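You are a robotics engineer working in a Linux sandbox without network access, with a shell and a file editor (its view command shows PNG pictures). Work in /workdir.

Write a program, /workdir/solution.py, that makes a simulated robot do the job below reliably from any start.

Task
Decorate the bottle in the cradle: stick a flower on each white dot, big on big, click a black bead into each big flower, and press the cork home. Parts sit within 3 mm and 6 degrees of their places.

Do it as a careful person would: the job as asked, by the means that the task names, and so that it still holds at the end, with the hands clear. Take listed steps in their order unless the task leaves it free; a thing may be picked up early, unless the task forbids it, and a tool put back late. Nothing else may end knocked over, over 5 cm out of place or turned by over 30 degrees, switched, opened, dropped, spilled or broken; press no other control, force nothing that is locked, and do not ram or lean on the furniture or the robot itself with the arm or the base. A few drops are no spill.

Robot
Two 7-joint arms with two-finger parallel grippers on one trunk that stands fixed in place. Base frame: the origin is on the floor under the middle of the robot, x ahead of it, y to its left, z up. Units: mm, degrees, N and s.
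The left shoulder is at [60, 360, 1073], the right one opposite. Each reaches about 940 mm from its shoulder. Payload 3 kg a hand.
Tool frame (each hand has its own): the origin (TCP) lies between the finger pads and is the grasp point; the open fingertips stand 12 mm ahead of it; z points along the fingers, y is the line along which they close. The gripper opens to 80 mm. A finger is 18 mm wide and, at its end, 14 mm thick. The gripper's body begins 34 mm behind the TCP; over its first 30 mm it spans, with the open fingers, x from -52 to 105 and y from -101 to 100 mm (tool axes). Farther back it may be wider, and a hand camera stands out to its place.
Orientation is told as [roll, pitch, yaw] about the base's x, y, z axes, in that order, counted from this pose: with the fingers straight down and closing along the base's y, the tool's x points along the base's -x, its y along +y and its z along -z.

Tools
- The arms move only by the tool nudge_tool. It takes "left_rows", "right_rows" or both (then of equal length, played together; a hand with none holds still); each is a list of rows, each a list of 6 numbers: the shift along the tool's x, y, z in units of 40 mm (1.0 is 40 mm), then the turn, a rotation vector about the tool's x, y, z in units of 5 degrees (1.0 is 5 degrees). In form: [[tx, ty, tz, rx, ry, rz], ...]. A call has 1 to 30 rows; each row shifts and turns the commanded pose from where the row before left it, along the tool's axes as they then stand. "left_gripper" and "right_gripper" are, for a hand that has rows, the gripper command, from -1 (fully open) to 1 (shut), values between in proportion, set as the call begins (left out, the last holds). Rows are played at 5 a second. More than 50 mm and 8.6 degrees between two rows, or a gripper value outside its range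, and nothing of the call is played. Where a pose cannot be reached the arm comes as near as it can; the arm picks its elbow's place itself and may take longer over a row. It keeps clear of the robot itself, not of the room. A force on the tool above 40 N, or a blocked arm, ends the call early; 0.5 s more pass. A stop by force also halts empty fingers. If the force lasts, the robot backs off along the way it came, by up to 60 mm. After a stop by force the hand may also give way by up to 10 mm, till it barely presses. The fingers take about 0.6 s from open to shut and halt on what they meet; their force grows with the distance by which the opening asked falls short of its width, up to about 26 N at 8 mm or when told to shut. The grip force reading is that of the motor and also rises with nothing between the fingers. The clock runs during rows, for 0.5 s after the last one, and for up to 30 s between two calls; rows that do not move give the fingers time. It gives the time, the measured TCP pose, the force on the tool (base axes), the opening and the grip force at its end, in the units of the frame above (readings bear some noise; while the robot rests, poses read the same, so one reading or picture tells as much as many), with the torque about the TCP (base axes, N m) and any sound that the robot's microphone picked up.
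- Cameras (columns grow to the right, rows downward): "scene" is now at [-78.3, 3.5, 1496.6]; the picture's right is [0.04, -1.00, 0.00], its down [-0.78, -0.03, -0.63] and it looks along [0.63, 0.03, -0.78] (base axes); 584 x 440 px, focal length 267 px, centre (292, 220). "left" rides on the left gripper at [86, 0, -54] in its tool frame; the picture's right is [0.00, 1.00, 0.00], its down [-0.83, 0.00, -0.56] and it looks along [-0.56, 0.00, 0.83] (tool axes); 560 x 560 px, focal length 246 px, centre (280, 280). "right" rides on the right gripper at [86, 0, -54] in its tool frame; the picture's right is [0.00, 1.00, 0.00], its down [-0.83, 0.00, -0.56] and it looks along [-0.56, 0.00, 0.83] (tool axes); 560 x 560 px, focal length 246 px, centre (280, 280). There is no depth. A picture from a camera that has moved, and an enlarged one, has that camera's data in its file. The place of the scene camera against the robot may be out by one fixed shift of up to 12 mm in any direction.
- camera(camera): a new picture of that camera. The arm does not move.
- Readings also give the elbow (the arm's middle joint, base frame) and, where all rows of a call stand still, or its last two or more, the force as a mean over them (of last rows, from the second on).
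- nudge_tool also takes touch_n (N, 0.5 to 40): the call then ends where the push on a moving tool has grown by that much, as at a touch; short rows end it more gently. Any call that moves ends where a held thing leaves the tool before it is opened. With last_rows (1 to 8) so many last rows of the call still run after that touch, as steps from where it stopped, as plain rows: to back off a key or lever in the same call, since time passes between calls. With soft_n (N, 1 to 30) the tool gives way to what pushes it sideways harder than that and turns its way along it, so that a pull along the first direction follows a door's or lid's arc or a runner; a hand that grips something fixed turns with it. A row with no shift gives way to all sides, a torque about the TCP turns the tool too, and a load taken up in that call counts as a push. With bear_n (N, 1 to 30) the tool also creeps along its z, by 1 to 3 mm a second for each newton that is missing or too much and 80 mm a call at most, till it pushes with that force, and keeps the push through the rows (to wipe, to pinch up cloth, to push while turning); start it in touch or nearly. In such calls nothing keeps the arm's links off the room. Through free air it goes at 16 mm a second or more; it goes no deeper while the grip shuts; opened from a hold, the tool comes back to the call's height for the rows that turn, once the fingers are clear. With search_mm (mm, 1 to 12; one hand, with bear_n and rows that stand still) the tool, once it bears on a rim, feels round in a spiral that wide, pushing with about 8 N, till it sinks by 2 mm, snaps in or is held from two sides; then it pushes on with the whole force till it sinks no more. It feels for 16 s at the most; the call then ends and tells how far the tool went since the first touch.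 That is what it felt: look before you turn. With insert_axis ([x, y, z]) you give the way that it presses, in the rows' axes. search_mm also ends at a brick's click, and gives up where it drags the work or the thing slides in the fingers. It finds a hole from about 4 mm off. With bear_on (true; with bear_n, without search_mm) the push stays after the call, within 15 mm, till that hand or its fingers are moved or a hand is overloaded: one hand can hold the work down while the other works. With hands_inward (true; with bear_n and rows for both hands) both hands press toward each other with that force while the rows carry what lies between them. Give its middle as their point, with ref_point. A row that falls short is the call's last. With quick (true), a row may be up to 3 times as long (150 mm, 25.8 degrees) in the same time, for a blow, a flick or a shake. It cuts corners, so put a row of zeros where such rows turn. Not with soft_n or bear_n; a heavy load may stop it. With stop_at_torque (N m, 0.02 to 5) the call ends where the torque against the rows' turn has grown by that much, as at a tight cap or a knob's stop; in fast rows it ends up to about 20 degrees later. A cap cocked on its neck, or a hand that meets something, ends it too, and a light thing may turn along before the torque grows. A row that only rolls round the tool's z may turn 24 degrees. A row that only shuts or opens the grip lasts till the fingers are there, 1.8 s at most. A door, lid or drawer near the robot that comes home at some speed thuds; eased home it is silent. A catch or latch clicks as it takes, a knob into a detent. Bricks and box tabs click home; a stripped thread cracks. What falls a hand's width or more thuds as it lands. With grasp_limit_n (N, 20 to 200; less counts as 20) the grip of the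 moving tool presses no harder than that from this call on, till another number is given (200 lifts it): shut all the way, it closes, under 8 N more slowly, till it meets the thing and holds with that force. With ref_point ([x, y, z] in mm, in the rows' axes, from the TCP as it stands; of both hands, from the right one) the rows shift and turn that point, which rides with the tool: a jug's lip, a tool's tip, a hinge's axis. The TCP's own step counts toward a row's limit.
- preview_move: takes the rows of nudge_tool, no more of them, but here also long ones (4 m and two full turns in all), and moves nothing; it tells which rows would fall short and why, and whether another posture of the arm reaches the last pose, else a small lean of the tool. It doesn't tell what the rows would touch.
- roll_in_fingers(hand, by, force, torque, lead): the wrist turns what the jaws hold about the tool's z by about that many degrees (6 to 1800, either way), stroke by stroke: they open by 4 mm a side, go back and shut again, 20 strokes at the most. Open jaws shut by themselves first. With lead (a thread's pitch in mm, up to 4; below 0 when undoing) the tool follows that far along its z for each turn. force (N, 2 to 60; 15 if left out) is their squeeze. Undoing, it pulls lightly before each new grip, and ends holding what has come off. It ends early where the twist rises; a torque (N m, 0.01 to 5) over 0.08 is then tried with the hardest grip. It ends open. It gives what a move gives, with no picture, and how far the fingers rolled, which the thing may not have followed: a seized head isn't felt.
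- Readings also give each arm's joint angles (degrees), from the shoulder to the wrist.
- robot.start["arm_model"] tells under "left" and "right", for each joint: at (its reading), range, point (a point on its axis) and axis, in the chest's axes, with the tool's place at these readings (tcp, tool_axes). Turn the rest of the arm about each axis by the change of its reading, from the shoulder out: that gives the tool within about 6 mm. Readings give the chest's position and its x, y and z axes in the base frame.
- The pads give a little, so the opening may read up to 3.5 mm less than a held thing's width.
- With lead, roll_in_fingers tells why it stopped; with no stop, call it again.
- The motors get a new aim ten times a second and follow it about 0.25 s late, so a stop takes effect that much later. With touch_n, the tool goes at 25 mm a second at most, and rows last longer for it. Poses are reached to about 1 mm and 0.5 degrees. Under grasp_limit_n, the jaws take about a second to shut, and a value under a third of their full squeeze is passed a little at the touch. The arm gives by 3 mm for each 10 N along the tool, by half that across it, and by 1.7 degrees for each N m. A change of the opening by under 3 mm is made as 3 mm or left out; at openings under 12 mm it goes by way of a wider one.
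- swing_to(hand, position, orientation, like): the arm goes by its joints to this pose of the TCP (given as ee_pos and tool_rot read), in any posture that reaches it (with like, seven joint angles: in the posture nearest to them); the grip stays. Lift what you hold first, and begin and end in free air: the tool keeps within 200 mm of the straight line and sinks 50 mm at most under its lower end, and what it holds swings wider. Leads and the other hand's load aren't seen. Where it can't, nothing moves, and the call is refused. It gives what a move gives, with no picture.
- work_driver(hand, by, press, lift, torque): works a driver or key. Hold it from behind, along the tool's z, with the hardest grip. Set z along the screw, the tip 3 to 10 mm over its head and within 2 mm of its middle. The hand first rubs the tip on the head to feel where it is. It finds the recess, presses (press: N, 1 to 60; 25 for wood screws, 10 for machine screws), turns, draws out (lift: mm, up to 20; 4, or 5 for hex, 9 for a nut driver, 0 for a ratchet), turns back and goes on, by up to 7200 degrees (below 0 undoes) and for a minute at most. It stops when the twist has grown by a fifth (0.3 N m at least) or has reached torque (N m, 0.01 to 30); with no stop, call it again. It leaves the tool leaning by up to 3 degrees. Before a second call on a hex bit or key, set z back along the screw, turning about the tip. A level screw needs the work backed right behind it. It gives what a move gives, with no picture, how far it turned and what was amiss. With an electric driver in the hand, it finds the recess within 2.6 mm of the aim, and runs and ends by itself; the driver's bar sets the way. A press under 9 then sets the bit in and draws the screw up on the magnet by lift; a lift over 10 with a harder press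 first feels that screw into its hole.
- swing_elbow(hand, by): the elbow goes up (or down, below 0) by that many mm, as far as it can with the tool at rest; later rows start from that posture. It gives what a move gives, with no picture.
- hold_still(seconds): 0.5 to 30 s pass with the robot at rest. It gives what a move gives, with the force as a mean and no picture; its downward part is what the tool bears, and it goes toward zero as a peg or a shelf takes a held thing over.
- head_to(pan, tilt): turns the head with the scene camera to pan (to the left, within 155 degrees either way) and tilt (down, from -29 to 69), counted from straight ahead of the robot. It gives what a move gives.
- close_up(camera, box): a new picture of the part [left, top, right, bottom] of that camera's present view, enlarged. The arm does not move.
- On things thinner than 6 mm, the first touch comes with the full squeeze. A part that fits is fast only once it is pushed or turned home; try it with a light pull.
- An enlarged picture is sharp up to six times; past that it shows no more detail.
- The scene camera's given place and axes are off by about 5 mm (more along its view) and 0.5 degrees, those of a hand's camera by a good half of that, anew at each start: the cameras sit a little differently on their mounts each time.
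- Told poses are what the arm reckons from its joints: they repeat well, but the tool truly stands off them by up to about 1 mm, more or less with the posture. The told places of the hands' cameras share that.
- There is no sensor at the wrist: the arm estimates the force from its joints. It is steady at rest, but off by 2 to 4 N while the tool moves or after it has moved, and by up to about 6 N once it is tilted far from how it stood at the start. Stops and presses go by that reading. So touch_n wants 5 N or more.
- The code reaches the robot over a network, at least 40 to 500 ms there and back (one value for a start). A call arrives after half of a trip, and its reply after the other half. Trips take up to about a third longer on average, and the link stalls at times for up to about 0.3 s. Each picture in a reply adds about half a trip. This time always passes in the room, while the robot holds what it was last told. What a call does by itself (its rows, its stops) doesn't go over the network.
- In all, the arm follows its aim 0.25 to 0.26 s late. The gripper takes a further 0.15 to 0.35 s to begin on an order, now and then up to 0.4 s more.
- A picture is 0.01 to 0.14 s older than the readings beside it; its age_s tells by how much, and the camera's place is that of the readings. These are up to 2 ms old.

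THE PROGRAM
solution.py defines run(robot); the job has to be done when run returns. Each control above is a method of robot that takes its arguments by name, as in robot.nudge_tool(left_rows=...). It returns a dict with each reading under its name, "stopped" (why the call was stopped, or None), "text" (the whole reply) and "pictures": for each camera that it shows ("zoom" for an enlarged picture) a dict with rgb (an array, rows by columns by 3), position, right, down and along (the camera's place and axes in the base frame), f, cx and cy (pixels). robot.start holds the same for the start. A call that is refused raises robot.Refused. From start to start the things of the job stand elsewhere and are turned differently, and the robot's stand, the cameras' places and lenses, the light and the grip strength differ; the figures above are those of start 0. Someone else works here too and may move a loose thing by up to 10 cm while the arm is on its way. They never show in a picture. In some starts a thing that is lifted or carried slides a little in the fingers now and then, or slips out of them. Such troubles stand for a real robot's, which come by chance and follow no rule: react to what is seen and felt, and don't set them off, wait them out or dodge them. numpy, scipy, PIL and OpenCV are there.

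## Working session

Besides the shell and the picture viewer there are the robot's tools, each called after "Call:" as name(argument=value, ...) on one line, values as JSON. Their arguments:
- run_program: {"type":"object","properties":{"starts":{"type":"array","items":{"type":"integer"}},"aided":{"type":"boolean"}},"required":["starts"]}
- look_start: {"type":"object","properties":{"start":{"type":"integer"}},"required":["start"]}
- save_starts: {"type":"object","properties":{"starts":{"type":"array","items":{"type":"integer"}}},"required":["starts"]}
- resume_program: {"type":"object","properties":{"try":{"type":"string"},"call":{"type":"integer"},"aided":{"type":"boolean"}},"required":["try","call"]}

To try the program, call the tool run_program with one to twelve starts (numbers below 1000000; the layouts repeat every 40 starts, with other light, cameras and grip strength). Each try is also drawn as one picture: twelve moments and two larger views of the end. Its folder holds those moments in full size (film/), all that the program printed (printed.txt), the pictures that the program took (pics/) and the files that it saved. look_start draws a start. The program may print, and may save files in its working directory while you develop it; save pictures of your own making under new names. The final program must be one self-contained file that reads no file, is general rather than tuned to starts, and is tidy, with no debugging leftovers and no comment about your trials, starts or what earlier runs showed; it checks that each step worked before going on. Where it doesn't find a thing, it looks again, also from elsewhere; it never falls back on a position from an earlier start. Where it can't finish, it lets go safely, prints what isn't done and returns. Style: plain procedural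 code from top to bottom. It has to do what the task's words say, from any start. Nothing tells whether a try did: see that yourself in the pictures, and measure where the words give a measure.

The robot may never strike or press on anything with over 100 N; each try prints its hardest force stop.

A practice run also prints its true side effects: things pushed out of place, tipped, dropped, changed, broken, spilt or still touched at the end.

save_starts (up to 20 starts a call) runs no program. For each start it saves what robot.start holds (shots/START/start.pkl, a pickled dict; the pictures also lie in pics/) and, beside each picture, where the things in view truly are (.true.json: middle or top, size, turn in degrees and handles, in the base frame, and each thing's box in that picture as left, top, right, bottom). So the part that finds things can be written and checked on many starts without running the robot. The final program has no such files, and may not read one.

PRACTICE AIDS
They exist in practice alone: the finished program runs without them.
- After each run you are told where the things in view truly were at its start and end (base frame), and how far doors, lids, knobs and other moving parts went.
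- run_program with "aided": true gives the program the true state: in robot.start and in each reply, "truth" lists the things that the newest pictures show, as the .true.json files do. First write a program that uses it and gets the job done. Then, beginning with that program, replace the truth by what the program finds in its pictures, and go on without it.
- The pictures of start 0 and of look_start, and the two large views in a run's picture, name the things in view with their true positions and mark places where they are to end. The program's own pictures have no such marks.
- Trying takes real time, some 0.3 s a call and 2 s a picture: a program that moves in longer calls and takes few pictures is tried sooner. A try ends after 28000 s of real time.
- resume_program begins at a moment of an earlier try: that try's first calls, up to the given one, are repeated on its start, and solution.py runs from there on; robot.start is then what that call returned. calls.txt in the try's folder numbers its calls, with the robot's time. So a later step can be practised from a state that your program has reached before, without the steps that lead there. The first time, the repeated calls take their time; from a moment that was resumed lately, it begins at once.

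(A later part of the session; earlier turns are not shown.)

```bash
cd /workdir; cat src/e_bottle* src/g_find*
```

```text
# ---------------------------------------------------------------- the bottle and the cameras

def blue_patches(view, least):
    red, green, blue = smooth_colours(view)
    mask = (blue > 1.6 * red + 12) & (blue > 1.2 * green)
    return blobs(cv2.morphologyEx(mask.astype(np.uint8), cv2.MORPH_CLOSE, np.ones((3, 3))), least)


def white_patches(view, patch):
    """The white patches that lie within a blue one."""
    red, _, blue = smooth_colours(view)
    body = filled(view, patch)
    white = body & (red > 0.72 * blue) & (blue > 0.8 * red) & (red > 0.5 * np.median(blue[body]))
    return blobs(white, max(6, len(patch) / 400))


def dot_count(view, patch):
    """How many filled ellipses of white a blue patch has."""
    count = 0
    for spot in white_patches(view, patch):
        long, short = np.sqrt(np.linalg.eigvalsh(np.cov(spot.T)))[::-1]
        count += long < 3 * short and abs(len(spot) / (4 * np.pi * long * short) - 1) < 0.05
    return count


def fit_bottle(view, patch):
    """The level bottle that best fills a blue patch."""
    ray = rays_of(view, patch.mean(0))
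    distance = view["f"] * np.sqrt(15000 / filled(view, patch).sum())
    guesses = [{"kind": "bottle", "centre": view["eye"] + ray * distance, "axes": turn(UP * yaw)}
               for yaw in range(0, 360, 45)]
    fits = [fit_shape(guess, [outline_of(view, patch)], (500,) * 3, (0.01, 0.01, 500), soft=2)
            for guess in guesses]
    return min(fits, key=lambda fit: fit["misfit"])


def find_bottle():
    """Look round with the head for the blue bottle that has white dots."""
    robot = state["robot"]
    pan, tilt = robot.start["head pan, tilt"]
    for aim in [None, (pan - 20, tilt), (pan + 20, tilt), (0, 35), (0, 65), (-45, 50), (45, 50)]:
        if aim:
            robot.head_to(pan=aim[0], tilt=aim[1])
        scene = picture("scene")
        size = scene["rgb"].shape[1::-1]
        for patch in blue_patches(scene, 80)[:5]:
            view = enlarged("scene", patch.mean(0), 0.7 * np.ptp(patch, axis=0).max(), size)
            for body in blue_patches(view, 3000)[:2]:
                if dot_count(view, body) >= 3:
                    bottle = fit_bottle(view, body)
                    if bottle["misfit"] < 4:
                        return bottle
    raise Trouble("the bottle with the white dots was not found")


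def dots_in(view, patch, height):
    """Centre and radius of each white dot that a view shows, on a level plane."""
    red = smooth_colours(view)[0]
    dots = []
    for spot in white_patches(view, patch):
        points = on_level(view, spot, height)
        radius = np.sqrt(2 * points[:, :2].var(0).sum())
        if 4 < radius < 14:
            centre, radius, seen = find_circle(view, red, points.mean(0), radius, 2.5)
            if seen > 0.7:
                dots.append((centre, radius))
    return dots


def paint_level(across):
    """The height of the bottle's rounded top, so far from its middle line."""
    return 22.4 * (1 - np.abs(across / 50) ** 3.5) ** (1 / 3.5)


def on_paint(points):
    """The places on the bottle's top that lie under or over these points."""
    bottle = state["bottle"]
    across = ((points - bottle["centre"]) @ bottle["axes"][:, 1]).clip(-45, 45)
    return points * [1, 1, 0] + np.multiply.outer(bottle["centre"][2] + paint_level(across), UP)


def paint_plan(view, bottle):
    """The paint on the bottle's top, drawn to scale from a view, and how much of it shows."""
    top = np.dstack([PLAN_U, PLAN_V, paint_level(PLAN_V)]) @ bottle["axes"].T + bottle["centre"]
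    pixels = pixels_of(view, top)
    hidden = hidden_by_hand(view).copy()
    for part in fitted():
        hidden |= filled(view, pixels_of(view, points_of(part)), 2.5 * scale_at(view, part["centre"]))
    red, green, blue = [sample(colour, pixels) for colour in true_colours(view)]
    shows = ((sample(hidden.astype(np.float32), pixels) == 0) & (red < 1.5 * blue + 10)
             & ((pixels > 2) & (pixels < len(hidden) - 2)).all(2)
             & ((top - view["eye"]) @ view["axes"][:, 2] > 20))
    paint = np.clip((green + 2) / (blue + 2), 0.3, 1.1)
    return paint, cv2.erode(shows.astype(np.float32), np.ones((5, 5)))


def by_its_paint(bottle, view):
    """The bottle, shifted and turned till its paint lies where the view shows it."""
    def detail(image, shows, blur):
        fine, coarse = [cv2.GaussianBlur(image * shows, (0, 0), width)
                        / (cv2.GaussianBlur(shows, (0, 0), width) + 1e-4) for width in (blur, 4 * blur)]
        return (fine - coarse) / (np.std((fine - coarse)[shows > 0]) + 1e-6)

    for blur in (6, 6, 3, 3, 1.5, 1.5, 1.5):
        paint, shows = paint_plan(view, bottle)
        if shows.mean() < 0.05:
            raise Trouble("the paint of the bottle is not in sight")
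        now, bare = detail(paint, shows, blur), detail(state["paint"], shows, blur)
        along_v, along_u = np.gradient((now + bare) / 2, PLAN_V[:, 0], PLAN_U[0])
        around = np.radians(PLAN_U * along_v - PLAN_V * along_u)
        slopes = np.dstack([along_u, along_v, around])[shows > 0]
        errors = (bare - now)[shows > 0]
        u, v, yaw = np.linalg.solve(slopes.T @ slopes + np.eye(3), slopes.T @ errors)
        bottle = dict(bottle, centre=bottle["centre"] + bottle["axes"] @ [u, v, 0],
                      axes=turn(UP * yaw) @ bottle["axes"])
    return dict(bottle, match=np.mean((now * bare)[shows > 0]))


def notch_pixels(view):
    """The two black notches between the shut finger pads, or None."""
    shade = cv2.GaussianBlur(np.log(view["rgb"].mean(2) + 6), (0, 0), 3)
    pits = np.minimum(*[cv2.morphologyEx(shade, cv2.MORPH_BLACKHAT, np.ones(size))
                        for size in ((1, 25), (25, 1))])
    spots = blobs(pits > max(0.2, 0.4 * pits.max()), 12)
    spots = [(spot.mean(0), sample(pits, spot.mean(0)[None, None])[0, 0]) for spot in spots]
    expected = pixels_of(view, view["pose"][:3] + PAD_NOTCHES @ axes_of(view["pose"]).T)
    apart = expected[1, 1] - expected[0, 1]
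    pairs = [(depth_a * depth_b, np.array([a, b])) for a, depth_a in spots for b, depth_b in spots
             if abs(a[0] - b[0]) < 8 and 0.82 < (b[1] - a[1]) / apart < 1.25]
    return max(pairs, key=lambda pair: pair[0])[1] if pairs else None


def calibration_views(hand):
    """Views of the bottle from above and from well-spread sides."""
    views = []
    for aside in (0, 38, 38, 38):
        sights = [view["axes"][:, 2] for view in views] or [-UP]
        if face(hand, from_bench(UP * BOTTLE_TOP), 230, sights, aside):
            views.append(close_up(hand, from_bench([0, 0, 0]), 135))
    return views


def calibrate(hand):
    """Find how the hand's camera truly sits, and with it the bottle and its dots."""
    arm = state[hand]
    arm["mount"] = np.zeros(9)
    views = calibration_views(hand)
    if len(views) < 2:
        return False
    set_opening(hand, 0)
    shut = enlarged(hand, [280, 380], 55)
    notches = notch_pixels(shut)
    views = [view for view in views if blue_patches(view, 3000)]
    patches = [blue_patches(view, 3000)[0] for view in views]
    if len(views) < 2:
        return False
    offset = np.mean([view["pose"][:3] + axes_of(view["pose"]) @ CAMERA_PLACE - view["eye"]
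                      for view in views + [shut]], 0)

    outlines = [outline_of(view, patch) for view, patch in zip(views, patches)]
    bottle = fit_shape(state["bench"], outlines)
    height = bottle["centre"][2] + BOTTLE_TOP
    dots, sightings = [], []
    for view, patch in zip(views, patches):
        for centre, radius in dots_in(view, patch, height):
            near = [k for k, dot in enumerate(dots) if np.linalg.norm(dot[0] - centre) < 16]
            if not near:
                dots.append((centre, radius))
            sightings.append((view, pixels_of(view, centre), near[0] if near else len(dots) - 1))

    def residuals(x):
        mount = np.r_[x[:6], offset]
        centres = np.c_[x[7:].reshape(-1, 2), np.full(len(dots), x[6])]
        errors = [(pixels_of(remounted(view, mount), centres[k]) - pixel) / scale_at(view, centres[k])
                  for view, pixel, k in sightings]
        if notches is not None:
            marks = shut["pose"][:3] + PAD_NOTCHES @ axes_of(shut["pose"]).T
            errors += list(3 * (pixels_of(remounted(shut, mount), marks) - notches)
                           / scale_at(shut, marks[0]))
        return np.r_[np.ravel(errors), x[:3] / 30, x[3:6]]

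    if len(sightings) < 8:
        return False
    x = np.r_[np.zeros(6), height, np.ravel([dot[0][:2] for dot in dots])]
    x = least_squares(residuals, x, loss="soft_l1", f_scale=0.5).x
    if np.median(np.abs(residuals(x))) > 0.6:
        return False
    arm["mount"] = np.r_[x[:6], offset]
    outlines = [dict(line, view=remounted(line["view"], arm["mount"])) for line in outlines]
    bottle["centre"][2] = x[6] - BOTTLE_TOP
    bottle = fit_shape(bottle, outlines, (50, 50, 0.01))
    print(hand, 'misfit', bottle["misfit"])  # DEV
    if bottle["misfit"] > 1.5:
        return False
    state["bench"] = state["bottle"] = arm["bench"] = bottle
    arm["dots"] = [{"centre": np.r_[x[7 + 2 * k:9 + 2 * k], x[6]], "radius": dot[1]}
                   for k, dot in enumerate(dots) if sum(s[2] == k for s in sightings) >= 2]
    white = np.median([view["rgb"][int(pixel[1]), int(pixel[0])] for view, pixel, _ in sightings], 0)
    arm["white"] = white / white[1]
    print(hand, 'mount', arm["mount"].round(2), 'res %.2f' % np.median(np.abs(residuals(x))), 'n', len(sightings), notches is not None, 'bench', arm["bench"]["centre"].round(1), 'yaw %.2f' % np.degrees(np.arctan2(*arm["bench"]["axes"][1::-1, 0])), 'misfit %.2f' % arm["bench"]["misfit"])  # DEV
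    return True


# ---------------------------------------------------------------- finding the parts

def ring_of(image, radius, count):
    """The image as it is at points on a ring round each pixel."""
    shifts = np.round(revolved([(radius, 0)], count)[:, :2]).astype(int)
    return [np.roll(image, shift, (0, 1)) for shift in shifts]


def peaks(strength, least, apart):
    """Row, column and strength of the peaks of an image that lie well apart."""
    strength, found = strength.copy(), []
    while strength.max() > least and len(found) < 12:
        row, column = np.unravel_index(strength.argmax(), strength.shape)
        found.append((row, column, strength.max()))
        cv2.circle(strength, (int(column), int(row)), int(apart(strength.max())), 0, -1)
    return found


def sightings(view, middle, half):
    """Rough guesses at the parts that a view shows in a square about a point."""
    steps = np.arange(-half, half + 1.0)
    plan = to_bench(middle) + np.dstack(np.meshgrid(steps, steps, [0]))
    plan[..., 2] = ground_under(plan, [TABLE, BOARD, BOTTLE[1]]) + 5.5
    grid = from_bench(plan)
    pixels = pixels_of(view, grid)
    bottle = points_of(state["bottle"])
    behind_bottle = filled(view, pixels_of(view, np.vstack([bottle, bottle + UP * 8])))
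    seen = (np.isfinite(ground_under(plan, WORK_AREA)) & (gap_beside(plan, DARK_GAP) > 0)
            & ((pixels > 0) & (pixels < len(view["rgb"]))).all(2)
            & ((grid - view["eye"]) @ view["axes"][:, 2] > 0)
            & (sample(hidden_by_hand(view).astype(np.float32), pixels) == 0)
            & ((sample(behind_bottle.astype(np.float32), pixels) == 0) | (plan[..., 2] > 0)))

    def plan_of(image):
        return sample(cv2.GaussianBlur(image, (0, 0), 0.3 * scale_at(view, middle)), pixels)

    def depth_of(mask, gaps):
        disc = cv2.getStructuringElement(cv2.MORPH_ELLIPSE, (gaps, gaps))
        whole = cv2.morphologyEx(np.pad(mask & seen, 9).astype(np.uint8), cv2.MORPH_CLOSE, disc)
        return cv2.GaussianBlur(cv2.distanceTransform(whole, cv2.DIST_L2, 5), (0, 0), 1)[9:-9, 9:-9]

    dark = cv2.morphologyEx(plan_of(shade_of(view, "bead")), cv2.MORPH_OPEN, np.ones((3, 3)))
    inner = np.percentile(ring_of(dark, 2, 4) + ring_of(dark, 4, 8), 70, axis=0)
    contrast = cv2.GaussianBlur(np.percentile(ring_of(dark, 9.5, 16), 30, axis=0) / inner, (0, 0), 1)
    red, green, blue = colours = np.array([cv2.blur(plan_of(c), (4, 4)) for c in true_colours(view)])
    black = seen & (colours.max(0) < 1.35 * colours.min(0)) & (dark < 2.6)
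    brown = (green < 0.8 * red) & (blue < 0.9 * green)
    yellow = plan_of(shade_of(view, "flower")) < 1.4
    found = [("big" if depth > 8 else "small", row, column, depth / 4) for row, column, depth
             in peaks(depth_of(yellow, 9), 3.2, lambda depth: 1.6 * depth + 4)]
    found += [("bead", *peak) for peak in peaks(contrast * black, 1.12, lambda _: 11)]
    found += [("cork", row, column, depth / 6) for row, column, depth
              in peaks(depth_of(brown, 3), 6, lambda _: 40)]
    return [{"kind": kind, "centre": grid[row, column], "axes": np.eye(3), "sure": sure}
            for kind, row, column, sure in found]


def gap_between(a, b):
    return np.linalg.norm((a["centre"] - b["centre"])[:2])


def alike(a, b, within):
    return FAMILY[a["kind"]] == FAMILY[b["kind"]] and gap_between(a, b) < within


def forget(*parts):
    state["loose"] = [other for other in state["loose"] if not any(other is part for part in parts)]


def look_over(hand, point, half, distance):
    """Look down at a square of the bench and note the loose parts in it."""
    if face(hand, point, distance):
        for part in sightings(close_up(hand, point, 1.15 * half), point, half):
            same = [known for known in state["loose"] + fitted()
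                    if alike(part, known, max(10, radius_of(known)))]
            if all(known["sure"] < part["sure"] for known in same):
                forget(*same)
                state["loose"].append(part)


def nearest_hand(point):
    return min(state["hands"], key=lambda hand: np.linalg.norm(point - SHOULDERS[hand]))


def survey(rows, half, distance):
    """Look over the bench afresh, square by square."""
    state["loose"] = []
    points = [from_bench([u, v, BOARD_TOP])
              for u in np.arange(-350 + half, 500, 1.3 * half) for v in rows]
    for hand in state["hands"]:
        for point in points:
            if nearest_hand(point) == hand:
                look_over(hand, point, half, distance)


def relief(flower, view):
    """How deeply the face that the view shows is grooved: the glued underside is smooth."""
    height = 4.4 * np.sign((view["eye"] - flower["centre"]) @ flower["axes"][:, 2])
    rings = revolved([(share * radius_of(flower), height) for share in (0.35, 0.45, 0.55)], 72)
    pixels = pixels_of(view, rings @ flower["axes"].T + flower["centre"]).reshape(3, 72, 2)
    shades = sample(np.log(smooth_colours(view, 1.5).sum(0) + 1), pixels)
    return np.abs(np.fft.rfft(shades)[:, 5:21:5]).mean() / 36


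def right_way_up(hand, flower, views):
    """The flower with its axis pointing out of its grooved face."""
    def slant(view):
        return 90 - abs(90 - angle_between(view["eye"] - flower["centre"], flower["axes"][:, 2]))

    for side in (1, -1):
        sight = side * flower["axes"][:, 2]
        if min(map(slant, views)) > 50 and face(hand, flower["centre"], 170, [sight]):
            views = views + [close_up(hand, flower["centre"], 26)]
            flower = fit_part(flower, views)
    view = min(views, key=slant)
    top_shows = (view["eye"] - flower["centre"]) @ flower["axes"][:, 2] > 0
    if slant(view) < 60 and top_shows != (relief(flower, view) > 0.007):
        flower = fit_part(dict(flower, axes=flower["axes"] @ turn([180, 0, 0])), views)
    return flower


def best_fit(kinds, centre, views):
    """The part, of these kinds and however it lies about a point, that best matches the views."""
    guesses = []
    for kind in kinds:
        if FAMILY[kind] == "flower":
            lies = [(0, 0, spin) for spin in (0, 24, 48)]
            lies += [(way, tilt, spin)
                     for tilt in (40, 90) for way in range(0, 360, 60) for spin in (0, 36)]
        else:
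            lies = [(way, tilt, 0) for tilt in (90, 135) for way in range(0, 360, 30)]
            lies += [(0, 0, 0), (0, 180, 0)]
        guesses += [{"kind": kind, "centre": centre, "axes": axes}
                    for axes in Rotation.from_euler("ZXZ", lies, degrees=True).as_matrix()]
    wide = 6 if kinds == ["cork"] else 3
    fits = [fit_part(guess, views, reaches=(wide, wide, 2, 1)) for guess in guesses]
    fits = [fit_part(fit, views, reaches=(1.6, 1.2, 0.8, 0.6))
            for fit in sorted(fits, key=lambda fit: -fit["match"])[:6]]
    return max(fits, key=lambda fit: fit["match"])


def meeting_point(views, points):
    """Where the sight lines from the views through the points come closest together."""
    sights = [unit(point - view["eye"]) for view, point in zip(views, points)]
    flats = [np.eye(3) - np.outer(sight, sight) for sight in sights] + [0.02 * np.eye(3)]
    pulls = [flat @ point for flat, point in zip(flats, points + points[:1])]
    return np.linalg.solve(sum(flats), sum(pulls))


def rested(part):
    """The part, set level and on the ground under it where it nearly is so already."""
    axis, tilt = part["axes"][:, 2], tilt_of(part)
    even = 90 * round(tilt / 90)
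    if abs(tilt - even) < 8:
        part = dict(part, axes=turn(unit(np.cross(UP, axis)) * (even - tilt)) @ part["axes"])
    lowest = to_bench(points_of(part))[:, 2].min()
    gap = ground_under(to_bench(part["centre"]), GROUND) - lowest
    return dict(part, centre=part["centre"] + UP * (0.6 * gap if abs(gap) < 3 else 0))


def inspect(part):
    """Look closely, from two sides, at what was sighted, and note how it truly lies."""
    hand = nearest_hand(part["centre"])
    spot, views, centres = part, [], []
    for aside in (0, 35):
        if face(hand, spot["centre"], 165, [view["axes"][:, 2] for view in views] or [-UP], aside):
            views.append(close_up(hand, spot["centre"], 40 if part["kind"] == "cork" else 28))
            near = [other for other in sightings(views[-1], spot["centre"], 40)
                    if alike(other, spot, 18) and not any(alike(other, done, 7) for done in fitted())]
            if not near and not centres:
                break
            spot = min(near, key=lambda other: gap_between(other, spot), default=spot)
            centres.append(spot["centre"])
    forget(part)
    if len(centres) < 2:
        return None
    kinds = [kind for kind in FAMILY if FAMILY[kind] == FAMILY[part["kind"]]]
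    part = best_fit(kinds, meeting_point(views, centres), views)
    log('fit', part)  # DEV
    if part["match"] < 0.48 or any(alike(part, done, 7) for done in fitted()):
        return None
    if FAMILY[part["kind"]] == "flower":
        part = right_way_up(hand, part, views)
    forget(*[other for other in state["loose"] if alike(other, part, 12)])
    state["loose"].append(dict(rested(part), sure=9))
    return state["loose"][-1]


def neighbours_of(part):
    """The loose parts that lie close by a part, nearest first, freshly measured."""
    def near():
        return [other for other in state["loose"]
                if other is not part and gap_between(other, part) < 60]

    forget(*near())
    look_over(nearest_hand(part["centre"]), part["centre"], 70, 165)
    measured = [inspect(other) for other in near() if other["sure"] > SURE]
    return sorted(filter(None, measured), key=lambda other: gap_between(other, part))


def find(kind, near):
    """A loose part of this kind, freshly measured; the bench is searched again if need be.

    Things that could not be gripped are passed over, till it is clear that there are no others.
    """
    def doubt(part):
        return (np.linalg.norm(part["centre"] - near) + 1000 * (part["kind"] != kind)
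                + 20000 * max(0, SURE - part["sure"]))

    for search in [None, ([-40], 150, 330), ([-115, 70], 100, 230), ([-150, -30, 90], 85, 200)]:
        if search:
            survey(*search)
        for _ in range(7):
            hopes = [part for part in state["loose"] if FAMILY[part["kind"]] == FAMILY[kind]
                     and (part["kind"] == kind or "match" not in part)
                     and not any(alike(part, other, 25) for other in state["passed over"])]
            if not hopes:
                break
            rough = min(hopes, key=doubt)
            part = inspect(rough)
            if part and part["kind"] == kind:
                return part
            if not part and rough["sure"] > SURE:
                look_over(nearest_hand(rough["centre"]), rough["centre"], 125, 280)
                forget(*[other for other in state["loose"] if alike(other, rough, 4)])
    state["passed over"] = []
    raise Trouble(f"no loose {NAMES[kind]} was found")
```

```bash
cd /workdir; cat src/h_plan* dev/ex23.py dev/tools.py
```

```text
# ---------------------------------------------------------------- planning

def in_hand(part, pose):
    """A part of the room in the frame of the tool."""
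    axes = axes_of(pose)
    return dict(part, centre=(part["centre"] - pose[:3]) @ axes, axes=axes.T @ part["axes"])


def in_room(held, pose):
    axes = axes_of(pose)
    return dict(held, centre=pose[:3] + axes @ held["centre"], axes=axes @ held["axes"])


def width_of(held):
    return np.ptp(points_of(held)[:, 1])


def shortfall(kind, centres, axes):
    """How far short of its seat a held part must stay to keep the fingertips off the work."""
    corners = block([-PAD_HALF_WIDTH, PAD_HALF_WIDTH], [0], [FINGERTIP, -6], 0)[:, :3]
    ahead = (centres * axes).sum(-1) - (axes @ corners.T).min(-1)
    return np.maximum(0, ahead - SHOULDER[kind] + 0.7)


def wound(poses):
    """The poses at each winding of the wrist, and for each the row that it came from."""
    poses = np.c_[poses[:, :5], (poses[:, 5] + 180) % 360 - 180]
    every = np.vstack([poses + [0, 0, 0, 0, 0, turns * 360] for turns in (0, -1, 1)])
    keep = np.abs(every[:, 5]) < 275
    return every[keep], np.tile(np.arange(len(poses)), 3)[keep]


def pose_costs(hand, poses, openings, columns):
    """What speaks against each pose: nearness of obstacles, strain, and the way there."""
    costs = np.full(len(poses), np.inf)
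    for opening in np.unique(openings):
        rows = np.flatnonzero(np.broadcast_to(openings, len(poses)) == opening)
        rows = rows[clearance(poses[rows], opening, columns) > 0.2]
        if len(rows):
            gaps = clearance(shifted(poses[rows], 4 * UP), opening, columns)
            costs[rows] = 3 * np.exp(-gaps / 2)
    free = np.isfinite(costs)
    if free.any():
        costs[free] += strain(hand, poses[free]) + effort(hand, poses[free]) / 4
    return costs


def grips(hand, part, to_fit):
    """Poses in which the fingers would hold the part, with an opening and a cost for each.

    A grip `to_fit` has to be square to the part and to leave its lower end free.
    """
    kind, axis = part["kind"], part["axes"][:, 2]
    across = part["axes"][:, 0] if abs(axis[2]) > 0.98 else np.cross(UP, axis)
    first = np.degrees(np.arctan2(across[1], across[0])) - 90
    rolls = (0, -10, 10, -20, 20, -30, 30) if kind == "cork" else (0,)
    angles = np.array([[0, 0, 0, roll, pitch, first + yaw] for roll in rolls
                       for pitch in range(-35, 51, 5) for yaw in range(0, 360, 9)])
    skew = np.degrees(np.arcsin(np.abs(axes_of(angles)[:, :, 1] @ axis).clip(0, 1)))
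    keep = skew < (10 if to_fit else 91 if kind == "bead" else 35)
    angles, skew = angles[keep], skew[keep]
    axes = axes_of(angles)
    spans = np.einsum("pi,ni->np", points_of(part) - part["centre"], axes[:, :, 1])
    widths = np.ptp(spans, axis=1)
    openings = np.ceil(widths / 2) * 2 + 5
    middles = part["centre"] + axes[:, :, 1] * (spans.max(1) + spans.min(1))[:, None] / 2
    forward = unit(np.cross(axes[:, :, 1], UP))
    columns = [column for column in obstacles(part)
               if gap_beside(to_bench(part["centre"]), column) < 60]
    tips = np.array([np.vstack([fingertips(opening), fingertips(width - 1)])[:, :3]
                     for opening, width in zip(openings, widths)]) @ axes.transpose(0, 2, 1)
    lying = np.einsum("nij,i->nj", axes, axis)
    patch = block(*[size * np.array([-1, 0, 1]) for size in CONTACT[kind]], [0], 0)[:, :2]
    patch = (patch[:, :1] * lying[:, None, ::2]
             + patch[:, 1:] * unit(lying[:, None, 2::-2] * [1, -1] + 1e-9))
    best, poses = np.full(len(angles), np.inf), angles.copy()
    for offset in np.arange(-7.5, 8, 1.5):
        places = middles - axes[:, :, 2] * (2 if kind == "cork" else 5) + forward * offset
        points = to_bench(places[:, None] + tips)
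        least = (ground_under(points, columns, 1.2) + 0.7 - points[..., 2]).max(1).clip(0)
        for lift in (0, 0.7, 1.5, 2.5):
            lifted = places + np.outer(least + lift, UP)
            centres = np.einsum("nij,ni->nj", axes, part["centre"] - lifted)
            touches = centres[:, None, ::2] + patch
            margins = np.minimum(PAD_HALF_WIDTH - np.abs(touches[..., 0]), FINGERTIP - touches[..., 1])
            hold = np.clip(margins / 3 + 0.5, 0, 1).mean(1)
            short = shortfall(kind, centres, lying) * to_fit
            costs = 6 * (1 - hold) + 0.02 * np.abs(centres[:, 0]) + 0.6 * short + 0.05 * lift
            costs[(hold < 0.4) | (short > MAY_STOP_SHORT[kind] - 0.05)] = np.inf
            poses[costs < best, :3] = lifted[costs < best]
            best = np.minimum(best, costs)
    best += np.minimum(skew, 25) / 6 + np.abs(angles[:, 3]) / 15 + np.abs(angles[:, 4]) / 60
    if FAMILY[kind] == "flower":
        best += 1.5 * (widths - widths.min()) / (0.045 * widths.min())
    poses, rows = wound(poses[np.isfinite(best)])
    best, openings = best[np.isfinite(best)][rows], openings[np.isfinite(best)][rows]
    for side, pose in state["tried"]:
        apart = np.abs(poses - pose)
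        best += (side == hand) * (0.7 + 1.5 * (apart[:, 4] < 8) + 1.5 * (apart.max(1) < 25))
    return poses, openings, best + pose_costs(hand, poses, openings, obstacles(part))


def poses_about(centre, axis, point, pointing):
    """Poses, all round an axis of the room, that lay a point and a line of the tool on it."""
    first = Rotation.align_vectors([axis], [pointing])[0].as_matrix()
    axes = turn(np.outer(np.arange(0, 360, 6), axis)) @ first
    poses = np.c_[centre - axes @ point, angles_of(axes)]
    return wound(poses[(np.abs(poses[:, 3]) < 45) & (np.abs(poses[:, 4]) < 83)])[0]


def lookouts(poses, outward):
    """For each seated pose, one close by from which the camera sees the held part and its seat."""
    aside = np.cross(axes_of(poses)[:, :, 1], UP) * (22 + 0.4 * (poses[:, 4:5] - 30).clip(0))
    shifts = 22 * outward + (aside if outward[2] > 0.5 else 10 * outward + 6 * UP)
    return np.c_[poses[:, :3] + shifts, poses[:, 3:]]


def seatings(hand, held, seat, but=None, slack=0.8):
    """Poses in which the held part would sit in its seat, with a cost for each."""
    kind, pointing = held["kind"], unit(held["axes"][:, 2] * [1, 0, 1])
    short = shortfall(kind, held["centre"], pointing)
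    outward = seat["axes"][:, 2]
    place = seat["centre"] + outward * (SHOULDER[kind] + short)
    poses = poses_about(place, outward, held["centre"], pointing)
    costs = pose_costs(hand, shifted(poses, slack * outward), width_of(held) + 4, obstacles(but))
    free = np.isfinite(costs)
    if free.any():
        costs[free] += strain(hand, lookouts(poses[free], outward))
    return poses, costs + np.abs(poses[:, 3]) / 15


def layings(hand, held, but=None):
    """Poses that would lay the held part on a free spot of the board, ready for a better grip."""
    columns = [column for column in obstacles(but) if column not in (TABLE, BOARD, SHEET)]
    spots = block(np.arange(-180, 281, 20), np.arange(-100, 41, 20), [BOARD_TOP], 0)[:, :3]
    room = np.min([gap_beside(spots, column) for column in columns], 0)
    room = np.minimum(room, 25 + np.abs(gap_beside(spots, SHEET)))
    reaches = {side: np.linalg.norm(from_bench(spots) - SHOULDERS[side], axis=1) for side in HANDS}
    handy, shared = np.abs(reaches[hand] - 680), np.maximum(*reaches.values())
    spot = spots[np.argmax(6 * room.clip(max=50) - handy / 2 - (shared - 780).clip(0))]
    spot = from_bench([spot[0], spot[1], ground_under(spot, GROUND)])
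    poses = np.array([pose_with(spot, held["centre"], 0, pitch, yaw)
                      for pitch in range(-35, 51, 5) for yaw in range(-260, 261, 20)])
    bottoms = carried(poses, points_of(held))[..., 2].min(1)
    lowest = np.minimum(bottoms, carried(poses, fingertips(30)[:, :3])[..., 2].min(1))
    poses[:, 2] += spot[2] + 0.8 - lowest
    axes = axes_of(poses) @ held["axes"][:, 2]
    tilts = angle_between(axes, UP)
    if FAMILY[held["kind"]] == "flower":
        costs = np.where(tilts < 35, tilts / 15, 6 + np.abs(tilts - 88) / 8)
    else:
        way = -state["bench"]["axes"][:, 0] if held["kind"] == "cork" else SHOULDERS[hand] - spot
        costs = np.abs(tilts - 90) / 10 + angle_between(axes * [1, 1, 0] + 1e-9, way * [1, 1, 0]) / 40
    costs += (bottoms - lowest) / 3
    rows = cheapest(costs, 150)
    return poses[rows], costs[rows] + pose_costs(hand, poses[rows], width_of(held) + 8, obstacles(but))


def touchings(hand, point, direction, columns):
    """Poses in which the shut fingertips would bear on a point, best first, each with its tip."""
    found = []
    for lean in (0, -15, 15, -30, 30, 45, 60, 75, -60, -75):
        pointing = turn([0, lean, 0]) @ UP
        tip = np.array([PAD_HALF_WIDTH * np.sign(lean), 0, FINGERTIP])
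        poses = poses_about(point - direction, direction, tip, pointing)
        if len(poses):
            costs = pose_costs(hand, poses, 0, columns) + abs(lean) / 30 + np.abs(poses[:, 3]) / 15
            found += [(cost, pose, tip) for cost, pose in zip(costs, poses)]
    return [found[k][1:] for k in cheapest([way[0] for way in found], 15)]


def plans(part, seat):
    """Ways to pick a part up, best first: to fit it in a seat or, with none, to lay it down anew."""
    found = []
    for hand in seat["hands"] if seat else state["hands"]:
        poses, openings, costs = grips(hand, part, seat is not None)
        onward = {}
        for k in cheapest(costs, 300):
            if len(found) > 5 and costs[k] > sorted(plan["cost"] for plan in found)[5]:
                break
            held = in_hand(part, poses[k])
            lean = round(np.degrees(np.arctan2(*held["axes"][::2, 2])) / 5)
            if lean not in onward:
                ends = seatings(hand, held, seat, part) if seat else layings(hand, held, part)
                onward[lean] = ends[1].min(initial=np.inf)
            if np.isfinite(onward[lean]):
                found.append({"hand": hand, "pose": poses[k], "opening": openings[k],
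                              "cost": costs[k] + onward[lean]})
    return sorted(found, key=lambda plan: plan["cost"])


real_run=run
def run(robot):
    spy(robot); quiet()
    real_run(robot)
    say('HOME %s tries %s real %d'%(''.join(str(int(s['home'])) for s in state['seats']),[s['tries'] for s in state['seats']],time.time()-T0))
    final_truth()
    attempt(tilt_test)
import pickle, time
T0=time.time(); PAINT=[]; REL=[]; TR=[]; NP=[0]; EV=[]; WHY=[]
TN={'big resin flower':'big','small resin flower':'small','centre bead':'bead','bottle cork':'cork','stem-painted bottle':'bottle','flower project board':'board'}
def spy(robot):
    for name in ('camera','close_up'):
        def f(_g=getattr(robot,name),**k):
            r=_g(**k); NP[0]+=1
            if r.get('truth'): TR[:]=r['truth']
            return r
        setattr(robot,name,f)
def true_near(kind,c):
    T=[t for t in TR if FAMILY.get(TN.get(t['name']),TN.get(t['name']))==FAMILY.get(kind,kind)]
    return min(T,key=lambda t:np.linalg.norm(np.array(t['centre'])-c)) if T else None
def truth(kind,c):
    t=true_near(kind,c)
    if t: print('   TRUE',kind,((np.array(t['centre'])-c)@state['bench']['axes']).round(1),'tilt',t['tilt'],'yaw',t['yaw'])
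def log(tag,part,plan=None,was=None,now=None,**k):
    s='  %s p%d %s %s tilt %.0f m %.2f'%(tag,NP[0],part['kind'],to_bench(part['centre']).round().astype(int),tilt_of(part),part.get('match',0))
    t=true_near(part['kind'],part['centre'])
    if plan:
        s='  %s %s %s op %d cost %.1f c %s'%(tag,plan['hand'],plan['pose'].round().astype(int),plan['opening'],plan['cost'],in_hand(part,plan['pose'])['centre'].round(1))
    elif t: s+=' err %s tt %d'%((part['centre']-part['axes'][:,2]*{'bead':2,'cork':8}.get(part['kind'],0)-t['centre']).round(1),t['tilt'])
    if was: s+=' c %s d %s dang %.1f'%(now['centre'].round(1),(now['centre']-was['centre']).round(1),angle_between(now['axes'][:,2],was['axes'][:,2]))
    print(s,*['%s %s'%kv for kv in k.items()])
def heard(r):
    for line in r['text'].splitlines():
        if line.startswith('heard'): print('   SOUND',line[:100],r.get('heard'))
    if r['stopped'] and 'as much as was asked' not in r['stopped']: print('   STOP',r['stopped'])
def dump(tag,view,**k):
    v={a:b for a,b in view.items() if a not in ('flower','bead','cork','hidden','rgb','rims')}
    v['png']=cv2.imencode('.png',view['rgb'])[1]
    pickle.dump(dict(view=v,white=state[view['camera']]['white'],truth=list(TR),bench=state['bench'],**k),open('d_%03d_%s.pkl'%(NP[0],tag),'wb'))
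def final_truth():
    T=[(TN.get(t['name']),t) for t in TR]
    b=[t for n,t in T if n=='bottle']
    if not b: return
    A=turn(UP*(b[0]['yaw']-90)); c=np.array(b[0]['centre'])
    D=np.array([(-14.3,-21.6),(31.8,-7.5),(-0.3,23.3),(66.6,-25.7),(46.6,27.3),(79.1,8.4)])
    out=[]
    for n,t in T:
        p=(np.array(t['centre'])-c)@A
        if n=='cork': out.append('cork %s t%d y%d'%(p.round(1),t['tilt'],(t['yaw']-b[0]['yaw'])%360))
        elif n in('big','small','bead'): out.append('%s %.1f z%.0f t%d'%(n[:2],np.linalg.norm(D-p[:2],axis=1).min(),p[2],t['tilt']))
    say('FINAL '+', '.join(out))
def say(s):
    open('out.txt','a').write(s+'\n'); print('#',s)
def quiet():
    import builtins
    globals()['print']=lambda *a,**k: builtins.print(*a,**k,file=open('log.txt','a'))
def true_rel(part):
    f=true_near(part['kind'],part['centre']); b=true_near('bottle',part['centre'])
    if not f or not b: return np.full(3,np.nan)
    A=turn(UP*(b['yaw']-90))
    return state['bench']['axes']@((np.array(f['centre'])-b['centre'])@A)
robot_like=[9.5,-4,7,119,0,65,16]
def tilt_test():
    robot=state['robot']; h='left'
    def parse(tr):
        T=[(TN.get(t['name']),t) for t in tr]
        return [t for n,t in T if n=='bottle'][0],[(n,np.array(t['centre'])) for n,t in T if n in('big','small')]
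    b,F=parse(TR); A=turn(UP*(b['yaw']-90)); c=np.array(b['centre'])
    for s in HANDS: attempt(park,s)
    before=[(n,(p-c)@A) for n,p in F]
    pivot=c+A@[102,0,-15]; grip=c+A@[-84,0,0]; v=A[:,1]
    yaw=b['yaw']-90; base=axes_of([0,0,0,0,0,yaw])
    def pose(t):
        a=angles_of(turn(v*(t*0.5-10))@base); return np.r_[pivot+turn(v*t)@(grip-pivot)+UP*0.2*t,a]
    robot.swing_to(hand=h,position=shifted(pose(0),UP*220)[:3].tolist(),orientation=pose(0)[3:].tolist(),like=robot_like); note(robot.hold_still(seconds=0.5))
    go(h,[shifted(pose(0),UP*180)],opening=60); go(h,[shifted(pose(0),UP*40)]); go(h,[pose(0)],step=8)
    play(h,[STILL]*6,opening=0)
    print(state[h]['opening'],state[h]['pose'].round(),pose(0).round())
    for t in range(10,61,10):
        st=go(h,[pose(t-5),pose(t)],step=5); print(t,st,state[h]['opening'],state[h]['pose'].round(),pose(t).round(),state[h]['force'])
    robot.hold_still(seconds=3)
    tl=[t['tilt'] for t in robot.camera(camera='scene')['truth'] if TN.get(t['name']) in('bottle','big','small')]
    st2=go(h,[pose(t) for t in range(55,-1,-5)],step=10)
    set_opening(h,60); rise(h,120)
    go(h,[pose_with(c,CAMERA_PLACE+CAMERA_SIGHT*230,0,-30,yaw)],opening=80)
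    b,F=parse(robot.camera(camera=h)['truth']); A=turn(UP*(b['yaw']-90)); c=np.array(b['centre'])
    after=np.array([(p-c)@A for n,p in F]).reshape(-1,3)
    say('TILT %s %s %s '%(st,st2,tl)+', '.join('%s v%.0f %s'%(n,p[1],'HELD' if np.linalg.norm(after-p,axis=1).min(initial=99)<3.5 else 'fell') for n,p in before if p[2]>20))
```

```bash
cd /workdir; grep -A1 "height" runs/04[79]_*/log.txt | grep -v "^--" | paste - - | sed 's/runs\///g; s/log.txt//g' | awk '{print}' | cut -c1-220 | sort -t't' -k4 | head -70
```

```text
049_start21/:   in [ 0.3 -0.2 -0.1  0.3  0.2  0.1] [ 534.    8.  834.    0.   81. -144.] height 0.4	049_start21/-   TRUE bead [ 0.6 -0.7  4.6] tilt 1 yaw -135.0
047_start5/:   in [ 0.3 -0.3 -0.4 -0.7  0.1 -0.5] [643. -41. 834.  -0.  76. 108.] height 0.5	047_start5/-   TRUE bead [1.1 0.3 4.5] tilt 1 yaw 66.0
047_start5/:   in [-0.   0.3  0.7 -0.4 -0.3 -0.3] [ 641.  -98.  832.    0.   82. -150.] height 0.8	047_start5/-   TRUE bead [-0.6 -0.   4.9] tilt 1 yaw -118.0
047_start39/:   in [-0.2  0.3  0.5 -1.2  0.2 -1.5] [ 783. -124.  834.    0.   80. -186.] height 1.0	047_start39/-   TRUE bead [-0.4 -1.6  4. ] tilt 1 yaw 175.0
047_start24/:   in [-0.6  0.6  0.3  0.3  0.2  0.1] [669. 221. 833.   0.  81. 192.] height 1.1	047_start24/-   TRUE bead [-0.   0.1  4.6] tilt 1 yaw -123.0
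049_start21/:   in [-0.1 -0.5  0.5 -0.8 -0.  -0.9] [540.  66. 835.  -0.  75.  84.] height 1.1	049_start21/-   TRUE bead [1.  0.4 3.7] tilt 1 yaw 71.0
049_start22/:   in [-0.2  0.7  0.6 -0.8 -0.  -1. ] [525.  73. 833.   0.  82. 174.] height 1.3	049_start22/-   TRUE bead [-0.4 -0.   4.7] tilt 1 yaw -158.0
047_start10/:   in [-0.1 -0.4  0.1 -0.2  0.3 -0.1] [ 606.   79.  832.    0.   81. -138.] height 1.4	047_start10/-   TRUE bead [0.7 0.4 5.1] tilt 1 yaw -98.0
047_start7/:   in [ 0.3 -0.4  1.1  0.7  0.1  1.1] [ 571.   21.  833.    0.   80. -168.] height 1.5	047_start7/-   TRUE bead [ 0.9 -0.4  4.7] tilt 0 yaw 149.0
047_start2/:   in [ 0.1 -0.5  0.9 -1.6  0.2 -1.6] [585. 175. 832.   0.  80. 180.] height 1.6	047_start2/-   TRUE bead [-0.2 -0.8  5.4] tilt 0 yaw 137.0
047_start24/:   in [ 0.3 -0.4  0.4  0.1 -0.3  0.2] [725. 216. 834.  -0.  76.  66.] height 1.6	047_start24/-   TRUE bead [ 0.4 -0.2  4.7] tilt 1 yaw 93.0
049_start20/:   in [-0.1 -0.   1.3  1.1  0.2  1. ] [ 571.  -25.  830.    0.   82. -144.] height 1.6	049_start20/-   TRUE bead [ 0.  -1.3  6.9] tilt 2 yaw -116.0
047_start7/:   in [0.1 0.1 1.  1.4 0.  1.3] [ 584.  -26.  833.    0.   80. -168.] height 1.7	047_start7/-   TRUE bead [ 0.7 -0.4  4.4] tilt 1 yaw 165.0
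049_start22/:   in [ 0.  -0.2  0.2  1.4  0.1  1.3] [576. 101. 834.  -0.  75.  84.] height 1.7	049_start22/-   TRUE bead [-0.2  1.   4.6] tilt 1 yaw 62.0
049_start22/:   in [0.6 0.1 0.5 0.1 0.2 0.1] [ 570.   42.  833.    0.   80. -144.] height 1.7	049_start22/-   TRUE bead [0.4 0.6 4.5] tilt 0 yaw -122.0
047_start2/:   in [ 0.2 -0.1  1.1  0.3 -0.   0.3] [625. 216. 833.  -0.  76.  66.] height 1.8	047_start2/-   TRUE bead [-0.2  0.6  5.5] tilt 1 yaw 96.0
049_start19/:   in [ 0.2 -0.2  0.7 -0.8  0.2 -0.7] [540.  66. 834.  -0.  76.  84.] height 1.8	049_start19/-   TRUE bead [ 0.9 -0.2  4.7] tilt 1 yaw 56.0
047_start10/:   in [ 0.7  0.2  0.8 -2.   0.1 -2. ] [563. 107. 833.   0.  81. 180.] height 1.9	047_start10/-   TRUE bead [-0.1  0.   4.8] tilt 2 yaw -170.0
047_start2/:   in [0.2 0.1 1.  1.4 0.4 1.4] [570. 221. 832.   0.  80. 186.] height 1.9	047_start2/-   TRUE bead [-0.3 -0.3  5.6] tilt 0 yaw 159.0
049_start20/:   in [-0.1 -0.4  1.6 -0.4  0.7 -0.4] [ 528.   -2.  830.    0.   80. -150.] height 2.0	049_start20/-   TRUE bead [ 0.5 -1.2  7.1] tilt 1 yaw -160.0
049_start40/:   in [-0.2 -0.1  1.8 -0.5  0.  -0.3] [ 529.   65.  833.    0.   80. -132.] height 2.0	049_start40/-   TRUE bead [-0.1  0.1  4.8] tilt 1 yaw -159.0
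049_start58/:   in [ 0.1 -0.6  0.9  0.2 -0.1 -0.1] [576. 101. 833.  -0.  75.  84.] height 2.1	049_start58/-   TRUE bead [ 1.2 -0.3  5.2] tilt 0 yaw 49.0
047_start10/:   in [ 0.4 -0.1  0.9 -0.4 -0.  -0.3] [613. 137. 833.  -0.  76.  84.] height 2.3	047_start10/-   TRUE bead [0.3 0.9 5.1] tilt 1 yaw 129.0
047_start5/:   in [ 0.1 -0.2  1.5  1.   0.3  0.7] [ 601.  -78.  833.    0.   80. -120.] height 2.5	047_start5/-   TRUE bead [-0.1 -0.5  4.7] tilt 0 yaw -120.0
049_start19/:   in [ 0.2 -0.   1.9 -0.3 -0.1 -0.3] [ 537.    7.  833.    0.   80. -138.] height 2.5	049_start19/-   TRUE bead [0.6 0.2 4.6] tilt 0 yaw -148.0
047_start24/:   in [ 0.3 -0.1  1.2 -2.4 -0.2 -2.6] [ 684.  175.  833.    0.   80. -168.] height 2.6	047_start24/-   TRUE bead [ 0.1 -0.5  4.6] tilt 2 yaw -124.0
049_start40/:   in [ 0.3  0.2  2.1 -0.6 -0.2 -0.7] [ 569.   43.  833.    0.   80. -144.] height 2.6	049_start40/-   TRUE bead [0.2 0.  3.5] tilt 1 yaw -156.0
049_start58/:   in [-0.1 -0.5  1.4  2.3 -0.1  1.9] [ 572.   42.  832.    0.   81. -138.] height 2.6	049_start58/-   TRUE bead [ 0.  -0.4  5.3] tilt 0 yaw -139.0
047_start7/:   in [0.2 0.5 1.3 0.2 0.3 0.2] [627.  17. 834.  -0.  76.  66.] height 2.7	047_start7/-   TRUE bead [ 0.1 -0.6  4.4] tilt 2 yaw 107.0
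049_start19/:   in [-0.7 -0.1  1.4  2.1  0.2  1.9] [493.  35. 832.   0.  80. 180.] height 2.7	049_start19/-   TRUE bead [ 0.1 -0.4  4.3] tilt 1 yaw 172.0
047_start39/:   in [-0.1  0.3  1.3 -0.  -0.1 -0.2] [813. -93. 836.   0.  58. 180.] height 3.0	047_start39/-   TRUE bead [-0.1 -0.2  4.8] tilt 2 yaw -170.0
049_start20/:   in [-0.   0.6  1.3 -0.6  0.5 -0.5] [577.  30. 831.  -0.  76.  84.] height 3.2	049_start20/-   TRUE bead [0.2 0.4 8.1] tilt 2 yaw 57.0
047_start39/:   in [ 0.1  0.1  0.2 -0.5 -0.1 -0.7] [771. -70. 833.   0.  80. 126.] height 3.6	047_start39/-   TRUE bead [-0.   0.   5.4] tilt 0 yaw 136.0
049_start21/:   in [ 0.  -0.1  2.4  0.8  0.1  1.1] [491.  36. 832.   0.  81. 180.] height 3.6	049_start21/-   TRUE bead [0.2 0.9 5.3] tilt 0 yaw -152.0
049_start58/:   in [-0.2  0.6  2.6 -0.2  0.2 -0.3] [526.  73. 833.   0.  81. 174.] height 3.6	049_start58/-   TRUE bead [0.4 0.1 4.8] tilt 0 yaw -159.0
049_start40/:   in [ 0.2  0.2  2.3 -1.3 -0.  -1.5] [578. 102. 834.  -0.  75.  84.] height 4.0	049_start40/-   TRUE bead [0.2 0.2 4.6] tilt 0 yaw 75.0
047_start39/:   in [ 0.1 -0.1  0.8 -0.  -0.1  0.2] [771. -70. 833.   0.  80. 126.] height 4.2	047_start39/-   TRUE bead [ 0.  -0.2  6.4] tilt 0 yaw 137.0
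049_start40/:   in [ 0.2  0.2  3.5 -0.4 -0.  -0.6] [527.  70. 833.   0.  81. 180.] height 4.3	049_start40/-   TRUE bead [-0.5  0.   4.4] tilt 0 yaw 153.0
049_start40/:   in [-0.1  0.2  3.4  1.  -0.1  0.9] [527.  72. 833.   0.  80. 168.] height 4.3	049_start40/-   TRUE bead [-0.6  0.3  4.4] tilt 0 yaw 142.0
049_start40/:   in [0.3 0.2 3.2 1.1 0.4 1.3] [527.  71. 834.   0.  78. 174.] height 4.5	049_start40/-   TRUE bead [-1.3 -0.4  4.4] tilt 2 yaw 148.0
049_start21/:   in [-0.1  0.1  4.1 -1.3  0.1 -1.2] [490.  36. 832.   0.  81. 180.] height 5.2	049_start21/-   TRUE bead [1.2 0.1 7.3] tilt 0 yaw -152.0
049_start21/:   in [ 0.3  0.2  4.4 -2.3  0.1 -2.3] [490.  36. 832.   0.  81. 180.] height 5.4	049_start21/-   TRUE bead [0.7 1.2 7.3] tilt 1 yaw -152.0
```

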